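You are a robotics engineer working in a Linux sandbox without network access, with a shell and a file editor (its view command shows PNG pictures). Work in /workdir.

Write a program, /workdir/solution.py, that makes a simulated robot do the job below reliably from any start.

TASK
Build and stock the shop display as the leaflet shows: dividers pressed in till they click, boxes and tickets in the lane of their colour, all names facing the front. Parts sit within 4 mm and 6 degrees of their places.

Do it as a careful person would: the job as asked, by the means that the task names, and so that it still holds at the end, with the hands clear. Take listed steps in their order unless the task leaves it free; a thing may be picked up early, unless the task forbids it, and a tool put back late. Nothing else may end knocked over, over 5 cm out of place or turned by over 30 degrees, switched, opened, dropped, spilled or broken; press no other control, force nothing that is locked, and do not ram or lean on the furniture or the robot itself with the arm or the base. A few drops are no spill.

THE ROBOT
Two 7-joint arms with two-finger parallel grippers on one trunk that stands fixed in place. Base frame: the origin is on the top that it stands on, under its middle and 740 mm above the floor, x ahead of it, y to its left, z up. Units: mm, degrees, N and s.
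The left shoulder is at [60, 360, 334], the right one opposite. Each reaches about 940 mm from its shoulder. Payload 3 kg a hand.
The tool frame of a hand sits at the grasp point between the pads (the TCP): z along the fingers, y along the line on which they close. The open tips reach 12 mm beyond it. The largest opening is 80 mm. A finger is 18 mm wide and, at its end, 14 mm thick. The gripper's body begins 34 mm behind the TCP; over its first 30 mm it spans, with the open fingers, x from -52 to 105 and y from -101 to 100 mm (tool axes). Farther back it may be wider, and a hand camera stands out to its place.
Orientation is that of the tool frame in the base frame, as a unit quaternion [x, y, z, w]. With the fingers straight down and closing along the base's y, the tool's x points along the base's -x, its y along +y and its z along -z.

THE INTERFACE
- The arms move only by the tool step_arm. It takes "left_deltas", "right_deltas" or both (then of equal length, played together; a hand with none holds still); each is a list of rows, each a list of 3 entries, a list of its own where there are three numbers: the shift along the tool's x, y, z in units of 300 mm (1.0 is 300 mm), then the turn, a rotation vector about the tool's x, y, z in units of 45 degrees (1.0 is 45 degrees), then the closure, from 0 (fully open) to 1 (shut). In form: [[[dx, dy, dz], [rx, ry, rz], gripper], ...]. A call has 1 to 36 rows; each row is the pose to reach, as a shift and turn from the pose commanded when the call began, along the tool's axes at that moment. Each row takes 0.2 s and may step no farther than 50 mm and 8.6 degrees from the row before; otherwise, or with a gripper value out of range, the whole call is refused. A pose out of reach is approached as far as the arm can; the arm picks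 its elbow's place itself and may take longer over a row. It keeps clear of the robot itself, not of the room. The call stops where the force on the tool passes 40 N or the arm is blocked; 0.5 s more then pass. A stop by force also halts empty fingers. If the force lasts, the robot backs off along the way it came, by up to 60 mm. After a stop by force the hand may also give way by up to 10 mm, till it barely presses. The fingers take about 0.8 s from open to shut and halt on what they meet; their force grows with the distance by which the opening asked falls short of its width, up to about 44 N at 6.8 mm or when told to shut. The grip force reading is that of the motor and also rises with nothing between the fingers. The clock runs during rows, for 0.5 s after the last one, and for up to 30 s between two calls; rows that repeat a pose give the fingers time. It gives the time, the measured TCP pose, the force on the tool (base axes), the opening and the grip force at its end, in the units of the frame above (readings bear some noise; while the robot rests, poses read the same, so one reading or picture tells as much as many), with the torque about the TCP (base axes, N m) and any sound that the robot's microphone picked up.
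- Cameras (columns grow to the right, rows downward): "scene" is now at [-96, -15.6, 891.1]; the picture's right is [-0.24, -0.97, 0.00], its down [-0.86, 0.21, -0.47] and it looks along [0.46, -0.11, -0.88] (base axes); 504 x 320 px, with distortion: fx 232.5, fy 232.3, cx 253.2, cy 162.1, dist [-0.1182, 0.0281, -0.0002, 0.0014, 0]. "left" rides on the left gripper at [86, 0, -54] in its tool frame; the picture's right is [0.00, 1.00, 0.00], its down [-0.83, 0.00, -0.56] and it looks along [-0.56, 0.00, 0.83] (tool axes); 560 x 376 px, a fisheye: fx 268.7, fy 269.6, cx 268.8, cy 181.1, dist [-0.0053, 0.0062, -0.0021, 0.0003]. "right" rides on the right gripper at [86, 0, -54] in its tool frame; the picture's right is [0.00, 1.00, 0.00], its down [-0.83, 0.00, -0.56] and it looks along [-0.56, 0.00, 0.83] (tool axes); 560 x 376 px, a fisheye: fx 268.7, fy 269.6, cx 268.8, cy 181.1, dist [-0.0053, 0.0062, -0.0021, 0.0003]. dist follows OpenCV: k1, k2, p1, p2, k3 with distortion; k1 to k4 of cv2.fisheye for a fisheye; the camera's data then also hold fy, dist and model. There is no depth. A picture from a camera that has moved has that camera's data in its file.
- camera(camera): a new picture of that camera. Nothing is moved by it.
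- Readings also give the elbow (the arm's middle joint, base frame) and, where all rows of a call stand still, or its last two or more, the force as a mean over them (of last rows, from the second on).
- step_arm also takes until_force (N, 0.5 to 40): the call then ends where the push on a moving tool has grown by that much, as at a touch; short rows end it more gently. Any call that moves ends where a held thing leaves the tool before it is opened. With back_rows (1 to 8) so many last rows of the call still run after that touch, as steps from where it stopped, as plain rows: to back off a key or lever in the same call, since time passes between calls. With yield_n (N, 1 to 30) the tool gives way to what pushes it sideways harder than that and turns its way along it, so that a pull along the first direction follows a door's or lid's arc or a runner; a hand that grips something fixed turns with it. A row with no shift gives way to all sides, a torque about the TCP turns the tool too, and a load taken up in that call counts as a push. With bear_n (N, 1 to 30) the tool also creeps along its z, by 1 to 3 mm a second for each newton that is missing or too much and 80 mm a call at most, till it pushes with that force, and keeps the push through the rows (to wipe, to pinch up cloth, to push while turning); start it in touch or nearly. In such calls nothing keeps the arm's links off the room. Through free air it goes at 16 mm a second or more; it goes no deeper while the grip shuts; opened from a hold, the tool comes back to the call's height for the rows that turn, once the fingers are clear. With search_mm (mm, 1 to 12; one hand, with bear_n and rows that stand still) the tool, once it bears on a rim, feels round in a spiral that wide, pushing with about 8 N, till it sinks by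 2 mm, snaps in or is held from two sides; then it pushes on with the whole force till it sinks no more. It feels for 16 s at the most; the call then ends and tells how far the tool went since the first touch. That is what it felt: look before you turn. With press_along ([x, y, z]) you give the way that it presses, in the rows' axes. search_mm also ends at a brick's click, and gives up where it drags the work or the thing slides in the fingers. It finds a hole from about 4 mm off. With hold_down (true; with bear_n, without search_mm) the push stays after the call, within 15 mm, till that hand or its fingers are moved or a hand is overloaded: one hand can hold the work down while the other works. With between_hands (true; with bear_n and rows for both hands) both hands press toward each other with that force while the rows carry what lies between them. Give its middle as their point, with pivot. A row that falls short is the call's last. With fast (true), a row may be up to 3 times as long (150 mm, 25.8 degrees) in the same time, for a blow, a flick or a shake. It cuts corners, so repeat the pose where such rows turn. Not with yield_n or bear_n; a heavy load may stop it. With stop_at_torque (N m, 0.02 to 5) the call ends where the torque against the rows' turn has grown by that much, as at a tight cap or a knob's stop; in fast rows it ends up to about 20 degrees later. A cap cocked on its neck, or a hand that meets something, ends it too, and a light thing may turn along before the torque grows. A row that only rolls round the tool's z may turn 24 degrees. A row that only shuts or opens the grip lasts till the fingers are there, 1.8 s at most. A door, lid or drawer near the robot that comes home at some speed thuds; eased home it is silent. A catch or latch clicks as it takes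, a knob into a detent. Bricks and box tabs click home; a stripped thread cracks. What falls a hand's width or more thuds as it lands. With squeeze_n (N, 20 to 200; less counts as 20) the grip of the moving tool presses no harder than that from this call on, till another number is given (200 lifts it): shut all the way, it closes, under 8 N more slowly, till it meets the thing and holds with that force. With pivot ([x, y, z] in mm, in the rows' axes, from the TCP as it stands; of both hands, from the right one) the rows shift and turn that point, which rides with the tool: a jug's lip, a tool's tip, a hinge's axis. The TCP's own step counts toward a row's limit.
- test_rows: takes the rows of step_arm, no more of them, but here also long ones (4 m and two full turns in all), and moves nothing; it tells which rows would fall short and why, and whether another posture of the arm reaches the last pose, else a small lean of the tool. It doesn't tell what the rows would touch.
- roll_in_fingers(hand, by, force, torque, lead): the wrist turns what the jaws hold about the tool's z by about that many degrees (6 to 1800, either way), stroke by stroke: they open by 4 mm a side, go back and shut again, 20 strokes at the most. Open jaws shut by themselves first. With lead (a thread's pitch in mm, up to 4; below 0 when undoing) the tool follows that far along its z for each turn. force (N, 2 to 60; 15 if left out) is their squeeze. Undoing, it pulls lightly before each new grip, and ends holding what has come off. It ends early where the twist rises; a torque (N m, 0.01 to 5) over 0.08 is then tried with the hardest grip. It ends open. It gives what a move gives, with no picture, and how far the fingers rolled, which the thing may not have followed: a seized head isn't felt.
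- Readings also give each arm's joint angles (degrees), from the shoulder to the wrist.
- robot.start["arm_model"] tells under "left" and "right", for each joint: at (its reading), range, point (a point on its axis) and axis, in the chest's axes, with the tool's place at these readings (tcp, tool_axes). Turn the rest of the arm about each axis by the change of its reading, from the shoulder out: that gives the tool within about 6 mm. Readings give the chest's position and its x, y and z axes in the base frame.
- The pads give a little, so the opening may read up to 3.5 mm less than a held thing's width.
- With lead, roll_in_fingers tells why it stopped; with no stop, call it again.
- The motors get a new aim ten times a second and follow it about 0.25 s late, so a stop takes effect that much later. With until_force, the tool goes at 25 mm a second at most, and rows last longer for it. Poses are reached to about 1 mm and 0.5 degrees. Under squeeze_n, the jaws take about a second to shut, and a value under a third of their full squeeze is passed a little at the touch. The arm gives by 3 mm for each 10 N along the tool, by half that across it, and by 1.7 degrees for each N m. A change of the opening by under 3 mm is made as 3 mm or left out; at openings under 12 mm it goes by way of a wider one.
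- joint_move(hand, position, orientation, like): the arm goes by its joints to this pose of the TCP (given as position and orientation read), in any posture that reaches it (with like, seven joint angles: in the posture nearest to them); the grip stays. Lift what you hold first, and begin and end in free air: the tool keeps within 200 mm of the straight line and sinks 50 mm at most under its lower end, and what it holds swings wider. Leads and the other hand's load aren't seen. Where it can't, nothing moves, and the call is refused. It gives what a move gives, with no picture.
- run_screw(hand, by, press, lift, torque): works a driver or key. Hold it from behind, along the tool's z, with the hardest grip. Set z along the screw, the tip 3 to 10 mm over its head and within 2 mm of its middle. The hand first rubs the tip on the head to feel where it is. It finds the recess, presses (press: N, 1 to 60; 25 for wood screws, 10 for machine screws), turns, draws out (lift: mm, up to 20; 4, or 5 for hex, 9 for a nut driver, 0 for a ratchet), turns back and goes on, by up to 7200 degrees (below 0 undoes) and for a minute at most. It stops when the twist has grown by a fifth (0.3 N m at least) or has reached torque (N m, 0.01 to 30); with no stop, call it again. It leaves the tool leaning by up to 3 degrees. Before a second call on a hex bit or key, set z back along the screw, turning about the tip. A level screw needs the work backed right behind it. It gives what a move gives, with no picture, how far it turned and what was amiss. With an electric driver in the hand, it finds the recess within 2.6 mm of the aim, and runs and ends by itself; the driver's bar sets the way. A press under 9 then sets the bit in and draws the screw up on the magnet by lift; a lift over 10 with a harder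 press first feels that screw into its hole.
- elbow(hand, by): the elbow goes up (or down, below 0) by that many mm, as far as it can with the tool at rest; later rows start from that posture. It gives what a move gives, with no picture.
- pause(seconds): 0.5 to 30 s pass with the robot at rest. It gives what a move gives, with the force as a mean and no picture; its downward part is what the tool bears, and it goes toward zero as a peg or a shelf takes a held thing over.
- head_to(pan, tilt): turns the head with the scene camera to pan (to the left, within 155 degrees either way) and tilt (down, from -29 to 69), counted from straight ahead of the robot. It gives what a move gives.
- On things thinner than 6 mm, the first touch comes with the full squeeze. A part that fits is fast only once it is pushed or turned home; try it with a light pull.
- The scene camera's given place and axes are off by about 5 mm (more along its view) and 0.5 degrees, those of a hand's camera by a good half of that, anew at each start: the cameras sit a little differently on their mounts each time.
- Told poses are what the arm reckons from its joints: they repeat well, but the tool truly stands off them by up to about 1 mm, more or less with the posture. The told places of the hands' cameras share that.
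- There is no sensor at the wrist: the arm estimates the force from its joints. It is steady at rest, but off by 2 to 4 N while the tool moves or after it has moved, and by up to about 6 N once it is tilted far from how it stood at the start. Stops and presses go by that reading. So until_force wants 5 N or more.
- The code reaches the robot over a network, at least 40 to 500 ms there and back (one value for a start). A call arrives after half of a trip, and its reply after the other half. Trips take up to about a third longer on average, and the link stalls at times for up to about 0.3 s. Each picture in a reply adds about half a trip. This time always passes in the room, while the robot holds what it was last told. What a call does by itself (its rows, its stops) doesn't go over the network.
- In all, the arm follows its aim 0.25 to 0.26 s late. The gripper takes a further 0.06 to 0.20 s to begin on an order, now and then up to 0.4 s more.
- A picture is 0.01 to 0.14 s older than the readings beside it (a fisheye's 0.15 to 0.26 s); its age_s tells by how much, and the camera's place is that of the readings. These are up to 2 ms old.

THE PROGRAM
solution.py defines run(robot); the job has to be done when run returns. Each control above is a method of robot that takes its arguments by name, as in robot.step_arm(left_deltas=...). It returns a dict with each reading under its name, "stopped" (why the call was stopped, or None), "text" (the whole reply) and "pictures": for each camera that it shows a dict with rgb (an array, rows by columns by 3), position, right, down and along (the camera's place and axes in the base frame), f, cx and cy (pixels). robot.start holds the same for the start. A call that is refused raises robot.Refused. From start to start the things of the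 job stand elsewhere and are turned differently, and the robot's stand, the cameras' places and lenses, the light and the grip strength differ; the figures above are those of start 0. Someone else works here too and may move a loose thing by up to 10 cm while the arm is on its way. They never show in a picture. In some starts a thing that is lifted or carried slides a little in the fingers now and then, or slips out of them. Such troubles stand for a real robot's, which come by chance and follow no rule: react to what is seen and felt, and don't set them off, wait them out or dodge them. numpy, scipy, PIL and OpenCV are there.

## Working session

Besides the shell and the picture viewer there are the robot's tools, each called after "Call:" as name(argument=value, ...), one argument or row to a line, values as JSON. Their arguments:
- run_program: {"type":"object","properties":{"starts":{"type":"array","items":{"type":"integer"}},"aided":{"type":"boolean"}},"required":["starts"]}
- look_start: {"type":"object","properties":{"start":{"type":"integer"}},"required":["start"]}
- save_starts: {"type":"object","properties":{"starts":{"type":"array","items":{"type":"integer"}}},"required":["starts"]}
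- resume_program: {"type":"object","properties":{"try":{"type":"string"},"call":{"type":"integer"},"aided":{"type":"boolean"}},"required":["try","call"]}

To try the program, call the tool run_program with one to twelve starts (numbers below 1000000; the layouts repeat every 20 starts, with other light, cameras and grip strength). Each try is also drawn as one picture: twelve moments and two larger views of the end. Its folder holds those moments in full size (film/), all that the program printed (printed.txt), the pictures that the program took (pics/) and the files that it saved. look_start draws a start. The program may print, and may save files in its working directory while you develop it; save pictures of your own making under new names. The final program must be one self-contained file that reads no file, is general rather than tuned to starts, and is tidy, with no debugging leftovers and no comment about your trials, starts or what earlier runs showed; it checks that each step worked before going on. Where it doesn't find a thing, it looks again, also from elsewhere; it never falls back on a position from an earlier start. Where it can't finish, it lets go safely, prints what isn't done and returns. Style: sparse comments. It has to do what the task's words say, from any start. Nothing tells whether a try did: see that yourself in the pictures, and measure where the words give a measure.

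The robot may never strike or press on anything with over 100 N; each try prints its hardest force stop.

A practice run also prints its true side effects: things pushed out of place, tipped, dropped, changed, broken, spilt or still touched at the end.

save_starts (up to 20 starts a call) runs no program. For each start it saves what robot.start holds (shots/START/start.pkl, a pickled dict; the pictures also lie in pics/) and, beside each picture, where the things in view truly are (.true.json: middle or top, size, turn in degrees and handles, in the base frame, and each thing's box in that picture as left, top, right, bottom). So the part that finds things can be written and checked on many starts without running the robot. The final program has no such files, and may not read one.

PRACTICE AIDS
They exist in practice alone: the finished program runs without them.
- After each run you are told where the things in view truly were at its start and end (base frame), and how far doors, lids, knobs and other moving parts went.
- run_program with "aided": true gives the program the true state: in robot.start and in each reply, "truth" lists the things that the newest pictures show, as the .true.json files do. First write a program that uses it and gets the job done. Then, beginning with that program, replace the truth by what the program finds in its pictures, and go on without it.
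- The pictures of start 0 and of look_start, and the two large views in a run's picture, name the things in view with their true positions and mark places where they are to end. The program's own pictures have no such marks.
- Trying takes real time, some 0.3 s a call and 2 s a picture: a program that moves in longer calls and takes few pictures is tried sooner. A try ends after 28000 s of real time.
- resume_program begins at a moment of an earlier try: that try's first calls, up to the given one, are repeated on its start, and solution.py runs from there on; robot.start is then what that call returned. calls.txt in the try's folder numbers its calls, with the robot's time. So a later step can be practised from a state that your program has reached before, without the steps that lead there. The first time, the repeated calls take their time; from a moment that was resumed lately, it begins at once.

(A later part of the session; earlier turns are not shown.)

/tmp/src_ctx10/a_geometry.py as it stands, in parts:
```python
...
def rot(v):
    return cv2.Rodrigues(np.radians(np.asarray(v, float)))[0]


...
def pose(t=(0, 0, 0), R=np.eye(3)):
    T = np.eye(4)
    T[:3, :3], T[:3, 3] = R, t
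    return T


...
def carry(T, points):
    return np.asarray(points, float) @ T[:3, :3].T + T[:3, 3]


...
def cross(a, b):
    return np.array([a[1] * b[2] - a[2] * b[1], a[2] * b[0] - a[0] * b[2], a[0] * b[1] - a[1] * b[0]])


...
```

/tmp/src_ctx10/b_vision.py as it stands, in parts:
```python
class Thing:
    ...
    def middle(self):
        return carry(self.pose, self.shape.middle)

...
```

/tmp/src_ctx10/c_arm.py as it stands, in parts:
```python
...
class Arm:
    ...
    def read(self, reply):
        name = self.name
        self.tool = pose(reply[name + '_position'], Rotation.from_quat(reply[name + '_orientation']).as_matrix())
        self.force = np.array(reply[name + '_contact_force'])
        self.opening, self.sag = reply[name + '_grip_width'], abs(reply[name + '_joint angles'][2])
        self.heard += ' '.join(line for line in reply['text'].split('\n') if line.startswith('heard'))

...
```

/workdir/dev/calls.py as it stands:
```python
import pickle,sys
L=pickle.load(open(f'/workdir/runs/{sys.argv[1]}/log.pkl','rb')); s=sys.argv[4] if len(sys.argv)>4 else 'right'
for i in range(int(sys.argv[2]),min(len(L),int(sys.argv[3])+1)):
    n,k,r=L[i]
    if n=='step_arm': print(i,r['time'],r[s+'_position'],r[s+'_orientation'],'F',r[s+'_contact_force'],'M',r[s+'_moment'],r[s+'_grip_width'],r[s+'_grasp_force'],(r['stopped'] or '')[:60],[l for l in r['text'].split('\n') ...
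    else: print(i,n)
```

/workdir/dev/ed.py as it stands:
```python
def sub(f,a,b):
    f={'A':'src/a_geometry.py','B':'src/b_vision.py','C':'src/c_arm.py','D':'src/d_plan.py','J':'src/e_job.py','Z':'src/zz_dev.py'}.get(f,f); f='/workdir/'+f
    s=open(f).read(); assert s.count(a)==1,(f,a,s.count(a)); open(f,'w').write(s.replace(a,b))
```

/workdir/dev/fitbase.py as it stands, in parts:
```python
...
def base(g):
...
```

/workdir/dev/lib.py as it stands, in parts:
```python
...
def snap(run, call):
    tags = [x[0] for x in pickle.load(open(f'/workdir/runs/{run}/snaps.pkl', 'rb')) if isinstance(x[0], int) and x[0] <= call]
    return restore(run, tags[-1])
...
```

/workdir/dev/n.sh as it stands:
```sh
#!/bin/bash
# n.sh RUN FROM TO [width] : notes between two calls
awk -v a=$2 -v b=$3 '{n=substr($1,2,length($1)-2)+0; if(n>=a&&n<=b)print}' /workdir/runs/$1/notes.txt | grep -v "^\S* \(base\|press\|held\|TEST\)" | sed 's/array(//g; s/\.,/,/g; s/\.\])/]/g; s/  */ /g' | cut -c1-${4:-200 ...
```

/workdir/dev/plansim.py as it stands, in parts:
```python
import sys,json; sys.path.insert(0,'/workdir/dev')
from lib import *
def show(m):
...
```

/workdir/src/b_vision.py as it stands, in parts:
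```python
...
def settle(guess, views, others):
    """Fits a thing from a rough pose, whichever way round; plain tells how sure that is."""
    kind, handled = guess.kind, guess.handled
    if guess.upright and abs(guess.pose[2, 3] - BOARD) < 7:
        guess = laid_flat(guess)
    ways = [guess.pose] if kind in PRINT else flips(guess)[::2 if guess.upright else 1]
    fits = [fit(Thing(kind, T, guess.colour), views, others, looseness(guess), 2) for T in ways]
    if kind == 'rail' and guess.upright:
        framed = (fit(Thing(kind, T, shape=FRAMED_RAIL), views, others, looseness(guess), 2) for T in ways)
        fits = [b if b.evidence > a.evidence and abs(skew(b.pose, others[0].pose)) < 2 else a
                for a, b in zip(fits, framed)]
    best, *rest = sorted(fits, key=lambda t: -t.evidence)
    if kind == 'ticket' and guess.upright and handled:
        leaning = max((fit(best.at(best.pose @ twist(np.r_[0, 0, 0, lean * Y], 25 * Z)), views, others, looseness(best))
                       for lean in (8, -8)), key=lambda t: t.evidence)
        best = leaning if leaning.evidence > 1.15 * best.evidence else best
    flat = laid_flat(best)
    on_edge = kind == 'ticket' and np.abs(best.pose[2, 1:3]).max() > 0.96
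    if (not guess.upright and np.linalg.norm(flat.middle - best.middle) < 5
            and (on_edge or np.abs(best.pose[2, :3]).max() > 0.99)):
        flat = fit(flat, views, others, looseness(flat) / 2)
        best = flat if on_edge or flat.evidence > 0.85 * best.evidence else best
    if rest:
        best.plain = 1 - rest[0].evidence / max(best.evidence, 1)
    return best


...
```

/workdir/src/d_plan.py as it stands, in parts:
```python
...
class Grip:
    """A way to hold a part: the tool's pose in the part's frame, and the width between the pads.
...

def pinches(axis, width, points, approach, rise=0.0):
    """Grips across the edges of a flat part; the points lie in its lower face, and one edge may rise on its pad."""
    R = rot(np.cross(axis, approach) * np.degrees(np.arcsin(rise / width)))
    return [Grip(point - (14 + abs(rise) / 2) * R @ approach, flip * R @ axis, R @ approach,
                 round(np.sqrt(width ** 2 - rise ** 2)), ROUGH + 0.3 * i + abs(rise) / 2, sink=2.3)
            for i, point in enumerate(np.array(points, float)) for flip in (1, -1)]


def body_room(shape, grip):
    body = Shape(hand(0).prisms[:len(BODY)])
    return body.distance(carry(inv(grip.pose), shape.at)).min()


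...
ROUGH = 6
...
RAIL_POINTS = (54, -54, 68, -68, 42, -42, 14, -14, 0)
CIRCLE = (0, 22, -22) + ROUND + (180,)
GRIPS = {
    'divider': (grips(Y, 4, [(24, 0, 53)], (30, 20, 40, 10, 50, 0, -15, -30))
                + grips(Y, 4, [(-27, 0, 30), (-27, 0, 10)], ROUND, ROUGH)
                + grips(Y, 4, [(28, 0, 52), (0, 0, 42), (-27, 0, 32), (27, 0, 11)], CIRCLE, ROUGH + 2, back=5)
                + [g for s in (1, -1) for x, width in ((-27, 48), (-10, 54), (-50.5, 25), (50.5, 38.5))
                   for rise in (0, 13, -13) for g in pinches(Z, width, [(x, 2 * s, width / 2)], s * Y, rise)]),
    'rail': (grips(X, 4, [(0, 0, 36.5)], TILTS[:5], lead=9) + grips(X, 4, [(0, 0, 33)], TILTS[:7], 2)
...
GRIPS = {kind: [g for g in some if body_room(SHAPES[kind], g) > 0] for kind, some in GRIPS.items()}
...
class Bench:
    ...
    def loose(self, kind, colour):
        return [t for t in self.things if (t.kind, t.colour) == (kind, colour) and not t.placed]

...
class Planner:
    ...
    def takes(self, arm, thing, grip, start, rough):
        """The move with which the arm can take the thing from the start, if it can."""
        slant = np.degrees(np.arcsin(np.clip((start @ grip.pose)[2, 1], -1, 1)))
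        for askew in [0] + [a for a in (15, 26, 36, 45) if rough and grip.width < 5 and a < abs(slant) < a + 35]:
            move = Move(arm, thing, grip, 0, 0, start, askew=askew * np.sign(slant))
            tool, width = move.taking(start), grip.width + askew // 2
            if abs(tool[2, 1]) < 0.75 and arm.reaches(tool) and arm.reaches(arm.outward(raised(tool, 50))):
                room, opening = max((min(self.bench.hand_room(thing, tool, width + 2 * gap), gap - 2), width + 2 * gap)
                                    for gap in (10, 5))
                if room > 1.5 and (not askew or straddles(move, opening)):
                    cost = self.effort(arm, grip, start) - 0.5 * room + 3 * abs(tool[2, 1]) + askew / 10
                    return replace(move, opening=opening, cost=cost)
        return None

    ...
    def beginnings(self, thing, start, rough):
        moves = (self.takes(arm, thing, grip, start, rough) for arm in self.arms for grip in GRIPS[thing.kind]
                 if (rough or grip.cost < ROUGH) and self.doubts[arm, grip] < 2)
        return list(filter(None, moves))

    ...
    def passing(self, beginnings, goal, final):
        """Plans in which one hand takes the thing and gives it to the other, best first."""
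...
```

```bash
cd /workdir && f(){ dev/n.sh $1 $2 $3 ${4:-165} | grep -v "^\S* \(WIDE\|STEP\|gone\|confirm\|calibrate\|stock\|hold\|lower\)"; }; for r in 166 167; do echo == $r; f 037_start$r 60 2000 | awk '/DROPPED/{p=1} p' | head -42; done
```

```text
== 166
[97] DROPPED divider [ 316.5 -295.8 150.8]
[97] TROUBLE the held thing left the tool
[126] front divider 0.5866799092486905 0.7537076011271171 0.7507994601486739 [-1.03 0.12 0.39] <err [0.9 0.4 0.5] yaw -1 tilt 60>
[128] plan [('divider', 'right', [24.0, 0.0, 53.0], 4, [353.0, -115.0, 18.0])] 6
[131] pick divider right [24. 0. 53.] 0.0 [ 0. 20. -0.] moved [0.9 0.26 0.05] [-0.49 -0. 0.39] 0.64 132 <err [1.5 1.6 0.2] yaw -0 tilt 0>
[134] grasp divider right 4 4.0 [ 0.9 -2. 2.2] <err [1.5 0.6 0.2] yaw -0 tilt 1>
[139] DROPPED divider [ 316.8 -351.2 151.6]
[139] TROUBLE the held thing left the tool
[168] front divider 0.26377019567316795 11.694189595348725 0.4730287228927192 [ 0.23 0.26 -0.34] <err [ 1. 7.2 -19.9] yaw -117 tilt 53>
[170] plan [('divider', 'right', [24.0, 0.0, 53.0], 4, [353.0, -169.0, 18.0])] 6
[173] pick divider right [24. 0. 53.] -0.0 [-1. 20. -0.] moved [0.62 0.15 0.07] [1.2 0. 0.29] 0.95 135 <err [1. 1.1 0.6] yaw 0 tilt 0>
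[176] grasp divider right 4 4.0 [ 1.1 -0.2 2.3] <err [1. 1.1 0.6] yaw 0 tilt 0>
[192] plan [('divider', 'right', [24.0, 0.0, 53.0], 4, [283.0, -329.0, 9.0])] 6
[195] pick divider right [24. 0. 53.] 45.0 [15. 13. 16.] moved [-2.72 3.73 1.15] [4.01 1.17 2.96] 0.37 186 <err [-0.8 -0.8 4.7] yaw -0 tilt 71>
[210] pick divider right [24. 0. 53.] 45.0 [25. 16. 25.] moved [-0.43 -0.5 1.32] [-0.23 -0.98 -0.67] 0.55 179 <err [0.3 0.7 1.2] yaw 1 tilt 71>
[229] TROUBLE the fingers met something beside the divider
[254] plan [('divider', 'right', [-50.0, 12.0, 12.0], 25, [388.0, -111.0, 153.0]), ('divider', 'left', [24.0, 0.0, 53.0], 4, [353.0, -115.0, 18.0])] 17
[257] pick divider right [-50.5 12. 12.5] 0.0 [ 0. 0. -8.] moved [2.39 0.81 0.05] [-0.01 -0.02 -0.89] 0.54 75 <err [ 3.4 7. -19.8] yaw -118 tilt 53>
[258] TROUBLE the right arm fell short
[282] plan [('divider', 'right', [-50.0, 12.0, 12.0], 25, [388.0, -111.0, 153.0]), ('divider', 'left', [24.0, 0.0, 53.0], 4, [354.0, -61.0, 18.0])] 18
[285] pick divider right [-50.5 12. 12.5] 0.0 [ 0. 0. -8.] moved [ 1.86 -0.46 0.05] [-0.01 -0.02 0.37] 0.53 76 <err [ 5.2 6.5 -19.8] yaw -118 tilt 53>
[287] STOP stopped in row 2 (right hand): the force on the tool passed its limit at 40 N (the readings are from after the stop); the commanded pose is now the measur
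[289] grasp divider right 25 16.4 [2.6 1.1 5.5] <err [ 6.2 7.5 -25.8] yaw -118 tilt 39>
[290] TROUBLE the fingers missed the divider
[315] plan [('divider', 'right', [-50.0, 12.0, 12.0], 25, [369.0, 92.0, 153.0]), ('divider', 'left', [24.0, 0.0, 53.0], 4, [353.0, -115.0, 18.0])] 16
[318] pick divider right [-50.5 12. 12.5] 0.0 [ 0. 0. -8.] moved [1.95 1.19 0.04] [-0.01 -0.02 -4.16] 0.52 79 <err [ 6.2 5.7 -19.7] yaw -119 tilt 54>
[321] grasp divider right 25 3.1 [-0.1 2.8 3.2] <err [ 14.2 -24.3 -13.7] yaw -131 tilt 70>
[322] TROUBLE the fingers missed the divider
[352] front divider 0.5498997819155829 0.8452668132275454 0.8535642005644765 [ 0.23 -0.1 0.12] <err [0.7 1.3 0.7] yaw -1 tilt 0>
[357] plan [('divider', 'right', [24.0, 0.0, 53.0], 4, [354.0, -61.0, 18.0])] 8
[360] pick divider right [24. 0. 53.] -0.0 [ 3. 30. -11.] moved [-0.27 0.42 0.01] [ 0.08 -0.02 -0.09] 0.66 133 <err [0.4 1.7 0.7] yaw -1 tilt 0>
[363] grasp divider right 4 4.0 [1.5 0.7 3.4] <err [ 0.4 -0.3 0.7] yaw 0 tilt 0>
[373] plan [('divider', 'right', [-11.0, 16.0, 31.0], 0, [307.0, -304.0, 14.0])] 56
[376] pick divider right [-11.37 16.46 31.01] 0.0 [-11. 23. 49.] moved [ 0.83 2.41 -0.12] [ 0.02 -1.63 -2.47] 0.85 115 <err [0.1 1.1 1.1] yaw 3 tilt 70>
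[378] sweep divider [ 19.92 -16.71 0. ] [ 281.6 -309.7 40.5] [0.2 2.8 3. ] <err [0.1 1.1 1.1] yaw 3 tilt 70>
[379] sweep divider [ 19.92 -16.71 0. ] [ 281.5 -309.8 40.5] [0.6 2.8 2.9] <err [0.1 1.1 1.1] yaw 3 tilt 70>
[380] sweep divider [ 19.92 -16.71 0. ] [ 283.7 -311.2 41.1] [1.1 1.3 2.2] <err [-3.9 3.1 1.1] yaw 3 tilt 69>
[381] sweep divider [ 19.92 -16.71 0. ] [ 283.7 -311.3 41.2] [0.9 2. 1.9] <err [-4.9 3.1 1.1] yaw 3 tilt 69>
[401] plan [('divider', 'right', [-0.0, 14.0, 76.0], 0, [285.0, -257.0, 11.0])] 47
[404] pick divider right [-0.29 13.68 75.73] 0.0 [-2. 25. 10.] moved [ 3.81 -2.4 -0.06] [-0.05 0.02 -2.41] 0.64 109 <err [ 1. -0. -13.1] yaw -24 tilt 69>
[407] pick divider right [-0.29 13.68 75.73] 0.0 [-2. 25. 7.] moved [1.63 0.17 0.01] [-0.01 -0.01 -0.04] 0.61 116 <err [ 2.7 0.2 -13. ] yaw -11 tilt 69>
[409] sweep divider [-4.51 25.61 0. ] [ 301.3 -360.7 24.9] [1.1 1. 3.3] <err [ 2.7 -0.8 -13. ] yaw -11 tilt 70>
== 167
[113] DROPPED divider [ 282.7 -336.2 151.2]
[113] TROUBLE the held thing left the tool
[137] front divider 0.6632171364924679 0.7045896635066689 0.9016700181173952 [ 0.19 -0.14 -0.01] <err [-0.6 -0.1 -0.6] yaw 0 tilt 11>
[142] plan [('divider', 'right', [24.0, 0.0, 53.0], 4, [302.0, -222.0, 17.0])] 6
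[145] pick divider right [24. 0. 53.] -0.0 [-11. 20. -2.] moved [-0.51 0.23 1.67] [0.52 0.88 0.06] 0.96 134 <err [-1.1 0.1 1.1] yaw 0 tilt 11>
[148] grasp divider right 4 4.0 [0. 0.1 0.6] <err [-1.1 1.1 1.1] yaw 0 tilt 10>
[162] plan [('divider', 'right', [24.0, 0.0, 53.0], 4, [302.0, -168.0, 17.0])] 6
[165] pick divider right [24. 0. 53.] -0.0 [-0. 20. -0.] moved [-0.29 0.24 0.01] [-0.06 -0. -0.06] 0.91 132 <err [-1. -0.5 0.6] yaw -0 tilt 0>
[168] grasp divider right 4 4.0 [-0.3 3.3 -0.8] <err [-1. -0.5 0.6] yaw -0 tilt 0>
[173] DROPPED divider [ 279.5 -396.7 180. ]
[173] TROUBLE the held thing left the tool
[197] front divider 0.5860018740366415 0.6293618905250088 0.841833025424811 [-0.46 -0.37 -0.02] <err [ 0.4 -0.6 -0.3] yaw -1 tilt 64>
[201] plan [('divider', 'right', [30.0, 0.0, 57.0], 4, [232.0, -494.0, 9.0])] 4
[204] pick divider right [29.87 0. 56.64] 45.0 [19. 13. 18.] moved [-1.29 -0.09 0.7 ] [-0.84 -0.49 -0.16] 0.95 181 <err [-0.9 -0.7 0.4] yaw 0 tilt 64>
[207] askew 18.0 [1.1 4. 8.5] <err [-0.9 -1.7 0.4] yaw 3 tilt 65>
[209] grasp divider right 4 6.8 [-0.4 5.2 -0.6] <err [ 4.1 5.3 -12.6] yaw -5 tilt 35>
[227] TROUBLE the divider does not go in
[247] track [-0.44 -0.23 0. ] [ 0. -0. -0.25] 0.8159972920788715 907.5124965668713
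[269] front divider 0.6293618905250088 111.98215886641978 0.32041068521674493 [ -2.74 0.68 179.3 ] <err [-34.5 2. 39.2] yaw -1 tilt 90>
[271] plan [('divider', 'right', [24.0, 0.0, 53.0], 4, [302.0, -168.0, 17.0])] 2
[274] pick divider right [24. 0. 53.] 0.0 [-8. 8. 90.] moved [ 2.88 -0.01 -0.03] [-0.01 -0.97 -0.69] 0.32 139 <err [-32.8 4.8 40.6] yaw 179 tilt 90>
[284] TROUBLE the divider is not where it was
[305] front divider 0.5498110670701812 0.4650985762944305 0.8245270225876329 [-0.05 -0.09 0.13] <err [-1. -0.6 -0.1] yaw 159 tilt 90>
[307] plan [('panel', 'right', [0.0, -10.0, 145.0], 4, [415.0, -486.0, 10.0])] 13
[310] pick panel right [ 0. -10. 145.] -0.0 [-3. -3. 90.] moved [-4.28 0.05 -0.25] [ 0.02 1.34 -0.17] 0.91 163 <err [-3.2 -0.6 0.1] yaw -0 tilt 5>
[316] pick panel right [ 0. -10. 145.] -0.0 [-2. -2. 90.] moved [-0.12 -0.3 -0.05] [-0.02 -0.02 0.06] 0.9 163 <err [-3.4 -0.9 0. ] yaw -0 tilt 5>
[319] grasp panel right 4 4.0 [ 3.7 -1. -1. ] <err [-4.4 -0.9 0. ] yaw -0 tilt 5>
[321] slide caught 0 [ 413.6 -473.3 156.4]
[338] plan [('divider', 'right', [-27.0, 12.0, 24.0], 48, [369.0, 30.0, 253.0]), ('divider', 'left', [24.0, 0.0, 53.0], 4, [302.0, -168.0, 17.0])] 15
[341] pick divider right [-27. 12. 24.] -0.0 [-0. -0. 89.] moved [-0.23 -0.9 0.33] [0.22 0.09 0.02] 0.91 172 <err [-1.2 -1.5 0.2] yaw -115 tilt 90>
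[344] grasp divider right 48 45.7 [1. 0. 0.8] <err [-0.2 -2.5 0.2] yaw -116 tilt 90>
[352] pass divider left [24. 0. 53.] [-0.85 0.16 0.27] [ 0.22 -0.02 0.23] 0.88 122 <err [ 1.3 -0.6 -0.9] yaw 0 tilt 51> <err [ 2.1 -0.7 -1.1] yaw -0 tilt 51>
[355] grasp divider left 4 4.0 [0.3 1.1 1.4] <err [ 1.3 -0.6 -0.9] yaw 0 tilt 51>
```

```bash
cd /workdir && awk '{n=substr($1,2,length($1)-2)+0; if(n>=204&&n<=250)print}' runs/037_start167/notes.txt | sed 's/  */ /g' | cut -c1-170; python dev/calls.py 037_start167 205 214 | cut -c1-150;  f(){ dev/n.sh $1 $2 $3 ${4:-150} | grep -v "^\S* \(WIDE\|STEP\|gone\|confirm\|calibrate\|stock\|hold\|lower\)"; }; f 037_start168 60 2000 | awk '/DROPPED/{p=1} p' | head -34
```

```text
[204] pick divider right [29.87 0. 56.64] 45.0 [19. 13. 18.] moved [-1.29 -0.09 0.7 ] [-0.84 -0.49 -0.16] 0.95 181 <err [-0.9 -0.7 0.4] yaw 0 tilt 64>
[207] askew 18.0 [1.1 4. 8.5] <err [-0.9 -1.7 0.4] yaw 3 tilt 65>
[209] grasp divider right 4 6.8 [-0.4 5.2 -0.6] <err [ 4.1 5.3 -12.6] yaw -5 tilt 35>
[213] held divider <err [ 3.8 -0.2 12.3] yaw 0 tilt 2>
[213] hold divider ([-0.7, 0.4, 0.0], [0.0, 0.0, -0.0], 0.86, 36) ([-0.7, 0.4, 0.0], [0.0, 0.0, -0.0], 0.86, 36)
[215] lower divider True 10.5 [-0.3 -1. -0.3] 
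[216] lower divider True 10.5 [0.5 0.2 0.5] 
[218] held divider <err [ 4.9 -0.3 9.9] yaw 0 tilt 1>
[218] hold divider ([1.7, -0.0, -0.7], [0.0, -1.0, -0.0], 0.87, 36) ([0.8, 0.0, -10.4], [0.0, -0.0, -0.0], 0.7, 25)
[220] lower divider True 10.0 [ 0.1 -1.1 -0.1] 
[221] lower divider True 10.0 [ 0. 1.3 10.4] 
[223] held divider <err [ 4.3 -0.1 9.8] yaw 0 tilt 0>
[223] hold divider ([1.3, 0.2, -0.8], [-0.0, -1.0, 0.0], 0.85, 34) ([1.0, 0.1, -9.8], [0.0, -0.0, -0.0], 0.86, 37)
[225] lower divider True 9.7 [ 1.3 4. -0.3] 
[226] lower divider True 9.7 [ 0.8 3.2 -0.1] 
[227] TROUBLE the divider does not go in
[247] track [-0.44 -0.23 0. ] [ 0. -0. -0.25] 0.8159972920788715 907.5124965668713
205 407.0 [287.3, -457.0, 58.8] [-0.154, 0.969, 0.157, -0.11] F [-0.1, 0.5, -0.5] M [0.05, 0.06, -0.06] 36.0 0.0  []
206 409.0 [284.7, -449.1, 36.5] [-0.15, 0.97, 0.153, -0.112] F [0.9, 0.3, -0.8] M [-0.08, -0.02, 0.03] 36.0 0.0  []
207 411.6 [286.0, -449.0, 39.6] [-0.152, 0.969, 0.158, -0.112] F [1.1, 4.0, 8.5] M [0.13, 0.33, -0.18] 18.0 16.7  []
208 414.1 [284.3, -448.2, 66.5] [-0.148, 0.97, 0.156, -0.111] F [1.5, 3.5, -2.3] M [0.11, 0.2, -0.54] 7.6 16.1  []
209 415.4 [285.1, -447.9, 67.3] [-0.148, 0.97, 0.159, -0.113] F [-0.4, 5.2, -0.6] M [0.16, 0.32, -0.61] 6.8 28.0  []
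210 417.1 [284.0, -447.8, 88.4] [-0.147, 0.97, 0.158, -0.111] F [-0.4, 4.9, -2.4] M [0.16, 0.12, -0.27] 4.7 28.2  []
211 test_rows
212 420.4 [262.6, -494.1, 116.3] [0.0, 0.981, -0.002, -0.192] F [0.7, 0.4, 0.2] M [0.11, 0.03, -0.09] 3.2 27.5  []
213 camera
214 422.4 [261.5, -493.8, 116.1] [0.0, 0.981, -0.002, -0.192] F [0.4, -0.1, 0.0] M [0.07, 0.07, -0.24] 3.2 27.7  []
[71] DROPPED divider [342.1 -41.7 151.7]
[71] TROUBLE the held thing left the tool
[92] front divider 0.8541732337891471 60.03737744429313 0.40026689151082245 [ 0.3 5.44 -0.28] <err [65.2 29.6 23. ] yaw -92 tilt 161>
[94] plan [('divider', 'right', [24.0, 0.0, 53.0], 4, [353.0, 37.0, 18.0])] 2
[97] pick divider right [24. 0. 53.] 0.0 [ 25. -22. 87.] moved [ 0.79 -0.61 -0.06] [0.02 2.02 0.07] 0.62 136 <err [66. 29. 22.9] yaw -92 tilt 161>
[100] grasp divider right 4 0.0 [0. 0.2 1.2] <err [66. 29. 22.9] yaw -92 tilt 161>
[101] TROUBLE the fingers missed the divider
[125] front divider 1.4022064655434028 103.02364095074174 0.2622621764080374 [ -0.04 0.75 -177.28] <err [-5.3 -2.6 21.4] yaw 2 tilt 161>
[127] plan [('divider', 'right', [24.0, 0.0, 53.0], 4, [353.0, -17.0, 18.0])] 2
[131] pick divider right [24. 0. 53.] -0.0 [ -0. 0. -178.] moved [ 1.22 -0.42 0.03] [ 0.02 0. -0.23] 0.7 104 <err [-12.9 -0.3 19.8] yaw 179 tilt 161>
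[134] grasp divider right 4 4.1 [-0.2 -0.5 1.3] <err [-12.9 -0.3 19.8] yaw -180 tilt 161>
[228] TROUBLE the divider does not go in
[249] track [ 0.32 -1.08 -0. ] [-0. -0. -0.4] 0.8569907952287189 1096.1621554006902
[272] front divider 1.4022064655434028 57.30978054130615 0.35911353905721294 [3.26 0.04 0.3 ] <err [-1.3 -3.2 21.2] yaw -179 tilt 161>
[277] plan [('divider', 'right', [24.0, 0.0, 53.0], 4, [353.0, -72.0, 18.0])] 6
[280] pick divider right [24. 0. 53.] -0.0 [-0. 20. -0.] moved [0.48 0.88 0.08] [-0.15 0. -0.17] 0.88 96 <err [0.2 0.3 0.4] yaw -0 tilt 0>
[283] grasp divider right 4 4.1 [ 0.5 -1.4 2.1] <err [0.2 0.3 0.4] yaw -0 tilt 0>
[288] DROPPED divider [ 354.2 -124.4 150.9]
[288] TROUBLE the held thing left the tool
[312] front divider 0.9166666975810004 0.802187254629594 0.8812979324386994 [ 0.08 0.1 -0.17] <err [0. 0.1 0.8] yaw -0 tilt 0>
[314] plan [('divider', 'right', [24.0, 0.0, 53.0], 4, [354.0, 90.0, 18.0])] 2
[317] pick divider right [24. 0. 53.] -0.0 [ 31. -0. 177.] moved [ 0.04 0. -0.06] [ 0.08 -0. -0.19] 0.88 111 <err [0. 0.1 0.7] yaw -1 tilt 0>
[320] grasp divider right 4 4.1 [1.4 0.3 1.1] <err [0. 0.1 0.7] yaw 0 tilt 0>
[331] plan [('divider', 'right', [24.0, 0.0, 53.0], 4, [353.0, 36.0, 18.0])] 1
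[334] pick divider right [24. 0. 53.] -0.0 [ -0. 0. -179.] moved [ 1.27 -0.52 0.03] [ 0.28 0.01 -0.59] 0.79 103 <err [-8.7 -0.8 19.9] yaw 180 tilt 161
[337] grasp divider right 4 4.1 [ 1.6 -0.7 -0.7] <err [-8.7 0.2 19.9] yaw 180 tilt 161>
[431] TROUBLE the divider does not go in
[452] track [ 0.43 -0.34 -0. ] [-0. -0. -0.1] 0.8514357624291875 1035.8471940405911
[475] front divider 1.4022064655434028 95.02540390922938 0.3608138193340959 [-0.46 -0.16 -0.4 ] <err [ 2.4 -1.5 21.4] yaw -180 tilt 161>
[482] plan [('divider', 'left', [24.0, 0.0, 53.0], 4, [353.0, -19.0, 18.0])] 11
[485] pick divider left [24. 0. 53.] -0.0 [ -0. 1. -179.] moved [1.27 0.64 0.04] [-0.5 0. -0.54] 0.75 146 <err [-8.4 -0.2 19.9] yaw -180 tilt 161>
[488] grasp divider left 4 4.1 [0.1 2.4 1. ] <err [-8.4 -0.2 19.9] yaw -180 tilt 161>
[541] STOP stopped in row 2 (left hand): the force on the tool passed its limit at 40 N (the readings are from after the stop); the commanded pose is 
[573] STOP stopped in row 2 (left hand): the force on the tool passed its limit at 41 N (the readings are from after the stop); the commanded pose is 
```

```bash
cd /workdir && cat > /tmp/e6.py <<'E'
import sys; sys.path.insert(0,'/workdir/dev')
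from ed import sub
s=open('/workdir/src/d_plan.py').read()
a=s.index('def pinches('); b=s.index('def body_room')
s=s[:a]+'''def pinches(axis, width, points, down, rise=0.0, tilt=0.0):
    """Grips across the edges of a flat part; the points lie in its lower face, and one edge may rise on its pad."""
    R = rot(np.cross(axis, down) * np.degrees(np.arcsin(rise / width))) @ rot(axis * tilt)
    closing, approach = R @ axis, R @ down
    tip = (14 + abs(rise) / 2) * approach - 9 * np.sign(tilt) * np.cross(closing, approach)
    return [Grip(point - tip, flip * closing, approach, round(np.sqrt(width ** 2 - rise ** 2)),
                 ROUGH + 0.3 * i + abs(rise) / 2 + abs(tilt) / 10, sink=2.3)
            for i, point in enumerate(np.array(points, float)) for flip in (1, -1)]


'''+s[b:]
open('/workdir/src/d_plan.py','w').write(s)
sub('D',"for rise in (0, 13, -13) for g in pinches(Z, width, [(x, 2 * s, width / 2)], s * Y, rise)]),","""for rise, tilt in product((0, 13, -13), (0, 18, -18, 34, -34))
                   for g in pinches(Z, width, [(x, 2 * s, width / 2)], s * Y, rise, tilt)]),""")
sub('D',"for a in (15, 26, 36, 45) if","for a in ASKEW if")
sub('D',"CIRCLE = ","ASKEW = (15, 26, 36, 45)\nCIRCLE = ")
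sub('B',"best.plain = 1 - rest[0].evidence / max(best.evidence, 1)","best.plain = (best.evidence - rest[0].evidence) / max(best.evidence, 60) * (best.evidence > 0)")
E
python /tmp/e6.py; cat > /tmp/w3.py <<'E'
import sys; sys.path.insert(0,'/workdir/dev')
from plansim import *
print({k:len(v) for k,v in GRIPS.items()})
g=pinches(Z,48,[(-27,2,24)],Y,0,30)[0]; print(carry(g.pose,[(9,0,14),(-9,0,14)]))
for run,call in (('037_start161',141),('037_start161',156),('037_start179',126),('037_start179',170),('037_start166',127),('037_start166',185),('037_start167',198),('036_start149',187)):
    job=snap(run,call); b=job.bench; P=job.planner
    for t in b.loose('divider','divider'):
        if not t.upright:
            t0=time.time(); B=P.beginnings(t,t.pose,True); goal=b.base.pose@pose((0,-81,9))
            print(run,call,t.middle.round(),t.pose[:3,2],Counter(show(m) for m in B).most_common(8),['>'.join(map(show,p)) for p in islice(P.passing(B,goal,True),1)],round(time.time()-t0))
E
python /tmp/w3.py
```

```text
{'divider': 321, 'rail': 98, 'panel': 62, 'box': 148, 'ticket': 170}
[[-42.59  -7.    24.  ]
 [-27.     2.    24.  ]]
037_start161 141 [ 242. -282.   28.] [-0.01 -0.87  0.49] [('r+34P46', 1), ('r-34P52', 1), ('r+34P52', 1), ('r+18P36', 1)] [] 2
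037_start161 156 [ 242. -282.   28.] [-0.01 -0.87  0.49] [('r+34P46', 1), ('r-34P52', 1), ('r+34P52', 1), ('r+18P36', 1)] [] 1
037_start179 126 [ 260. -262.   24.] [ 0.   -0.92  0.38] [('r+34P46', 1), ('r+18P36', 1)] [] 1
037_start179 170 [ 259. -262.   25.] [-0.01 -0.91  0.42] [('r+34P46', 1)] [] 1
037_start166 127 [ 293. -324.   27.] [-0.   -0.87  0.49] [('r+34P46', 1), ('r-18P52', 1), ('r+18P52', 1), ('r+34P52', 1), ('r+0P36', 1), ('r+18P36', 1)] [] 1
037_start166 185 [ 294. -324.   28.] [ 0.   -0.86  0.5 ] [('r+20A45', 1), ('r+22A45', 1), ('r+34P46', 1), ('r-18P52', 1), ('r+18P52', 1), ('r+34P52', 1), ('r+0P36', 1), ('r+18P36', 1)] [] 1
037_start166 185 [ 301. -343.   10.] [0.13 0.99 0.  ] [('r-180P25', 1)] ['r-180P25>l+0'] 1
037_start167 198 [ 256. -428.   25.] [ 0.   -0.9   0.43] [('r+20A45', 1), ('r+10A45', 1), ('r+0A36', 1), ('r+22A45', 1), ('r+34P46', 1), ('r+18P36', 1)] [] 1
036_start149 187 [ 302. -235.   28.] [-0.    0.83  0.56] [('r+0A-26', 3), ('r+0A26', 3), ('r+30A-36', 1), ('r+20A-36', 1), ('r+10A-26', 1), ('r-10A26', 1), ('r-15A-26', 1), ('r+15A26', 1)] [] 2
```

```bash
cd /workdir && ls && wc -l src/*.py && cat dev/build.sh && cat /tmp/drops.py && ls runs | tail -20
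```

```text
__pycache__
dev
pics
runs
shots
solution.py
src
start0
   260 src/a_geometry.py
   487 src/b_vision.py
   165 src/c_arm.py
   407 src/d_plan.py
   605 src/e_job.py
    97 src/zz_dev.py
  2021 total
#!/bin/bash
# build.sh [final]
cd /workdir
if [ "$1" = final ]; then cat src/[a-y]_*.py > solution.py; else cat src/[a-y]_*.py $1 src/zz_dev.py > solution.py; fi
python -m py_compile solution.py && wc -l solution.py
_DROPS = {'divider': (5, 2)}; _LAST = 0; _SPAN = (110, 230)
035_start121
035_start124
035_start126
035_start128
035_start130
035_start135
036_start141
036_start146
036_start149
036_start152
036_start153
036_start157
036_start158
036_start159
037_start160
037_start161
037_start166
037_start167
037_start168
037_start179
```

```bash
cd /workdir && cat src/a_geometry.py
```

```text
"""Builds and stocks the shop display: dividers, rail, boxes, back panel, tickets."""
from collections import Counter
from contextlib import suppress
from dataclasses import dataclass, replace
from functools import lru_cache
from itertools import islice, pairwise, product

import cv2
import numpy as np
from scipy.ndimage import gaussian_filter1d
from scipy.spatial.transform import Rotation

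X, Y, Z = np.eye(3)
DOWN = np.diag([-1.0, 1.0, -1.0])


class Trouble(Exception):
    """A step did not work; the caller looks again and retries."""


class Blocked(Trouble):
    """The arm cannot get there."""


class Misfit(Trouble):
    """A part does not fit where the base is thought to be."""


# ---------------------------------------------------------------- geometry

def rot(v):
    return cv2.Rodrigues(np.radians(np.asarray(v, float)))[0]


def rotvec(R):
    return Rotation.from_matrix(R[:3, :3]).as_rotvec(degrees=True)


def pose(t=(0, 0, 0), R=np.eye(3)):
    T = np.eye(4)
    T[:3, :3], T[:3, 3] = R, t
    return T


def inv(T):
    return pose(-T[:3, :3].T @ T[:3, 3], T[:3, :3].T)


def carry(T, points):
    return np.asarray(points, float) @ T[:3, :3].T + T[:3, 3]


def shifted(T, d):
    return pose(T[:3, 3] + d, T[:3, :3])


def at_height(T, z):
    return shifted(T, Z * (z - T[2, 3]))


def backed(T, distance):
    return shifted(T, -distance * T[:3, 2])


def raised(tool, distance):
    """The tool, drawn up along the plane of its pads."""
    return shifted(tool, distance * unit(Z - tool[2, 1] * tool[:3, 1]))


def twist(v, about=np.zeros(3)):
    """Shift by v[:3] and turn by v[3:] about a point."""
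    R = rot(v[3:])
    return pose(about + v[:3] - R @ about, R)


def unit(v):
    return v / (np.linalg.norm(v, axis=-1, keepdims=True) + 1e-9)


def cross(a, b):
    return np.array([a[1] * b[2] - a[2] * b[1], a[2] * b[0] - a[0] * b[2], a[0] * b[1] - a[1] * b[0]])


def angle(a, b):
    return np.degrees(np.arccos(np.clip(unit(a) @ unit(b), -1, 1)))


def heading(T):
    return np.degrees(np.arctan2(-T[0, 1], T[1, 1]))


def skew(T, frame):
    """How far T is from standing square to the frame, whichever way round."""
    return (heading(T) - heading(frame) + 90) % 180 - 90


def grid(*axes):
    return np.stack(np.meshgrid(*axes, indexing='ij'), -1).reshape(-1, len(axes))


def spread(lo, hi, step):
    return np.linspace(lo, hi, max(2, int(np.ceil((hi - lo) / step)) + 1))


class Prism:
    """A convex, anticlockwise (x, z) outline drawn out along y."""

    def __init__(self, outline, y0, y1):
        y0, y1 = sorted((y0, y1))
        p = np.array(outline, float)
        n = len(p)
        self.corners = np.array([(x, y, z) for y in (y0, y1) for x, z in p])
        side = np.roll(p, -1, 0) - p
        self.normals = np.r_[unit(np.c_[side[:, 1], np.zeros(n), -side[:, 0]]), [-Y, Y]]
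        self.offsets = np.r_[(self.normals[:n] * self.corners[:n]).sum(1), -y0, y1]
        self.edges = [e for i in range(n) for e in (
            (i, (i + 1) % n, i, n), (n + i, n + (i + 1) % n, i, n + 1), (i, n + i, i, (i - 1) % n))]


def block(x0, x1, y0, y1, z0, z1):
    (x0, x1), (z0, z1) = sorted((x0, x1)), sorted((z0, z1))
    return Prism([(x0, z0), (x1, z0), (x1, z1), (x0, z1)], y0, y1)


def drum(radius, y0, y1, middle=(0, 0)):
    turns = np.arange(16) * np.pi / 8
    return Prism(radius * np.c_[np.cos(turns), np.sin(turns)] + middle, y0, y1)


class Shape:
    """A union of prisms, with sample points on its edges."""

    def __init__(self, prisms, step=None):
        self.prisms = prisms
        corners = np.concatenate([p.corners for p in prisms])
        self.lo, self.hi = corners.min(0), corners.max(0)
        self.middle, self.radius = (self.lo + self.hi) / 2, np.linalg.norm(self.hi - self.lo) / 2
        self.corners = grid(*zip(self.lo, self.hi))
        if step:
            self.sample_edges(step)

    def distance(self, points):
        return np.min([(points @ p.normals.T - p.offsets).max(-1) for p in self.prisms], 0)

    def sample_edges(self, step):
        rows = []
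        for p in self.prisms:
            for a, b, f, g in p.edges:
                a, b = p.corners[a], p.corners[b]
                n = max(2, int(np.linalg.norm(b - a) / step))
                rows += [(a + (b - a) * (k + 0.5) / n, unit(b - a), p.normals[f], p.normals[g])
                         for k in range(n)]
        at, along, f, g = np.array(rows).transpose(1, 0, 2)
        t = (np.arange(24) + 0.5) * np.pi / 12
        ring = np.cos(t)[:, None, None] * f + np.sin(t)[:, None, None] * np.cross(along, f)
        buried = (self.distance(at + 0.2 * ring) < 0).sum(0)
        keep = (buried != 12) & (buried < 24)
        self.at, self.along, self.faces = at[keep], along[keep], np.stack([f, g])[:, keep]
        self.convex = buried[keep] < 12

    def hides(self, eye, points):
        d = points - eye
        near = 1 - 0.4 / np.linalg.norm(d, axis=1)
        hidden = np.zeros(len(points), bool)
        if not (np.linalg.norm(np.cross(unit(d), self.middle - eye), axis=1) < self.radius).any():
            return hidden
        for p in self.prisms:
            rate = d @ p.normals.T + 1e-9
            t = (p.offsets - 0.05 - p.normals @ eye) / rate
            enter = np.where(rate < 0, t, -np.inf).max(1)
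            leave = np.where(rate > 0, t, np.inf).min(1)
            hidden |= (enter < leave) & (enter < near) & (leave > 0)
        return hidden


# The kit. A part's x runs to its back, y to the left, z up from its foot.
LANES = {'teal': 54.0, 'orange': 0.0, 'purple': -54.0}
SLOTS = (81.0, 27.0, -27.0, -81.0)
KIT = {('panel', 'panel'): 1, **{('box', c): 2 for c in LANES}, **{('ticket', c): 1 for c in LANES},
       ('divider', 'divider'): 4, ('rail', 'rail'): 1}
BOARD = 9.0


def notched(height):
    cuts = [-91] + [y + s * 2.5 for y in sorted(SLOTS) for s in (-1, 1)] + [91]
    return [block(-2, 2, -91, 91, 14.3, height)] + [
        block(-2, 2, a, b, 0, 14.3) for a, b in zip(cuts[::2], cuts[1::2])]


def lane(y):
    return [block(-39.2, -6.2, y - 23.6, y + 23.6, 9, 21), block(-6.2, 39.2, y - 24.5, y + 24.5, 9, 44.4),
            block(-6.2, 1.6, y - 21.6, y + 21.6, 44.4, 50)]


BASE = Shape(
    [block(-62, 62, -96, 96, 0, 9)] + [b for y in LANES.values() for b in lane(y)]
    + [block(-39.2, 39.2, s * 84.6, s * 91, 9, 21) for s in (1, -1)]
    + [block(s * 53, s * 58, y - 2.8, y + 2.8, 9, 17) for s in (1, -1) for y in SLOTS], 4)
LABEL = block(-133, -113, -82, 82, -1, 0)
DIVIDER = Shape(
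    [Prism([(-39.5, 0), (39.5, 0), (39.5, 60), (34.6, 66), (-35.8, 41.8), (-39.5, 35.5)], -2, 2),
     block(-44.5, -39.5, -2, 2, 0, 14), block(39.5, 44.5, -2, 2, 0, 14),
     block(-52, -44.5, -2, 2, 0, 25.2), block(44.5, 52, -2, 2, 0, 38.5)], 2)
RAIL = Shape(notched(34) + [b for y in LANES.values() for b in (
    block(-9, -6, y - 23.5, y + 23.5, 0, 14), block(-6, -2, y - 23.5, y + 23.5, 0, 3))], 2.5)
FRAMED_RAIL = Shape(RAIL.prisms + [block(x, x + 3, -95, 95, 0, 4) for x in (-13, 3)]
                    + [block(-10, 3, y, y + 3, 0, 4) for y in (-95, 92)], 2.5)
PANEL = Shape(notched(152), 3)
BOX = Shape([block(-12.75, 12.75, -22.75, 22.75, 0, 71.8)], 2)
TICKET = Shape([block(-1.5, 1.5, -20, 20, 0, 38)], 1.5)
SHAPES = {
    'base': BASE, 'divider': DIVIDER, 'rail': RAIL, 'panel': PANEL, 'box': BOX, 'ticket': TICKET,
    'divider holder': Shape([block(a * 22, a * 38, b * 3, b * 7.4, 0, 14) for a in (1, -1) for b in (1, -1)], 2),
    'ticket holder': Shape([block(a * 2.4, a * 6.5, -18.6, 18.6, 0, 11.7) for a in (1, -1)], 1.5),
    'panel holder': Shape([block(a * 3, a * 8, b * 46, b * 64, 0, 14) for a in (1, -1) for b in (1, -1)], 2),
    # The kit's board and the shop's furniture, seen from the base.
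    'board': Shape([block(-140, 140, -400, 400, -9, -1)], 10),
    'furniture': Shape([Prism([(149, -9), (400, -9), (400, 265), (349, 265)], 60, 600),
                        drum(59, -640, -50, (310, 78)), block(243, 380, -75, -5, -9, -4),
                        Prism([(248, -9), (372, -9), (328, 98), (292, 98)], -55, -25),
                        block(-400, 600, -700, -640, -9, 900)], 15),
    'column': Shape([drum(106, 0, 480)], 40),
    'unseen': Shape([block(-150, 150, 140, 440, 0, 75), block(-150, 150, -440, -140, 0, 70),
                     block(85, 130, -440, -165, 0, 155)], 20),
    'pole': Shape([block(-60, 65, -60, 60, 0, 900)], 20)}

# The hand, in the tool's frame.
BODY = [(-19, 19, 101, -64, -34), (-25, 25, 101, -100, -64), (-52, -19, 25, -82, -42), (74, 105, 16, -86, -47),
        (25, 74, 8, -98, -68), (-45, 45, 45, -220, -100)]
MOUNT = pose((86.2, 0, -54.5), np.array([[0, -0.8269, -0.5624], [1, 0, 0], [0, -0.5624, 0.8269]]))


def fingers(opening, grow=0.0):
    return [block(-x - grow, x + grow, s * (opening / 2 + y0 - grow), s * (opening / 2 + y1 + grow),
                  z0 - grow, z1 + grow)
            for s in (1, -1) for x, y0, y1, z0, z1 in (
                (9, 0, 14, -6, 12), (10, 6, 21, -14, -6), (10.5, 8, 27, -34, -14))]


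@lru_cache(None)
def hand(opening):
    body = [block(x0 - 3, x1 + 3, -y - 3, y + 3, z0, z1 + 3) for x0, x1, y, z0, z1 in BODY]
    return Shape(body + fingers(opening), 6)


def hand_turn(yaw, tilt=0.0):
    """Fingers down, turned by yaw; a positive tilt lifts the camera's side."""
    return rot(Z * yaw) @ rot(Y * tilt) @ DOWN


def fingertip(R, way):
    """From the TCP to the point of the shut fingertips that leads along that way."""
    return R @ (9 * np.clip(20 * R[:, 0] @ way, -1, 1), 0, 12)


def aimed(target, yaw, down, distance):
    """The tool pose whose camera looks at the target."""
    R = hand_turn(yaw, down - 55.8)
    return pose(np.asarray(target) - R @ (distance * MOUNT[:3, 2] + MOUNT[:3, 3]), R)
```

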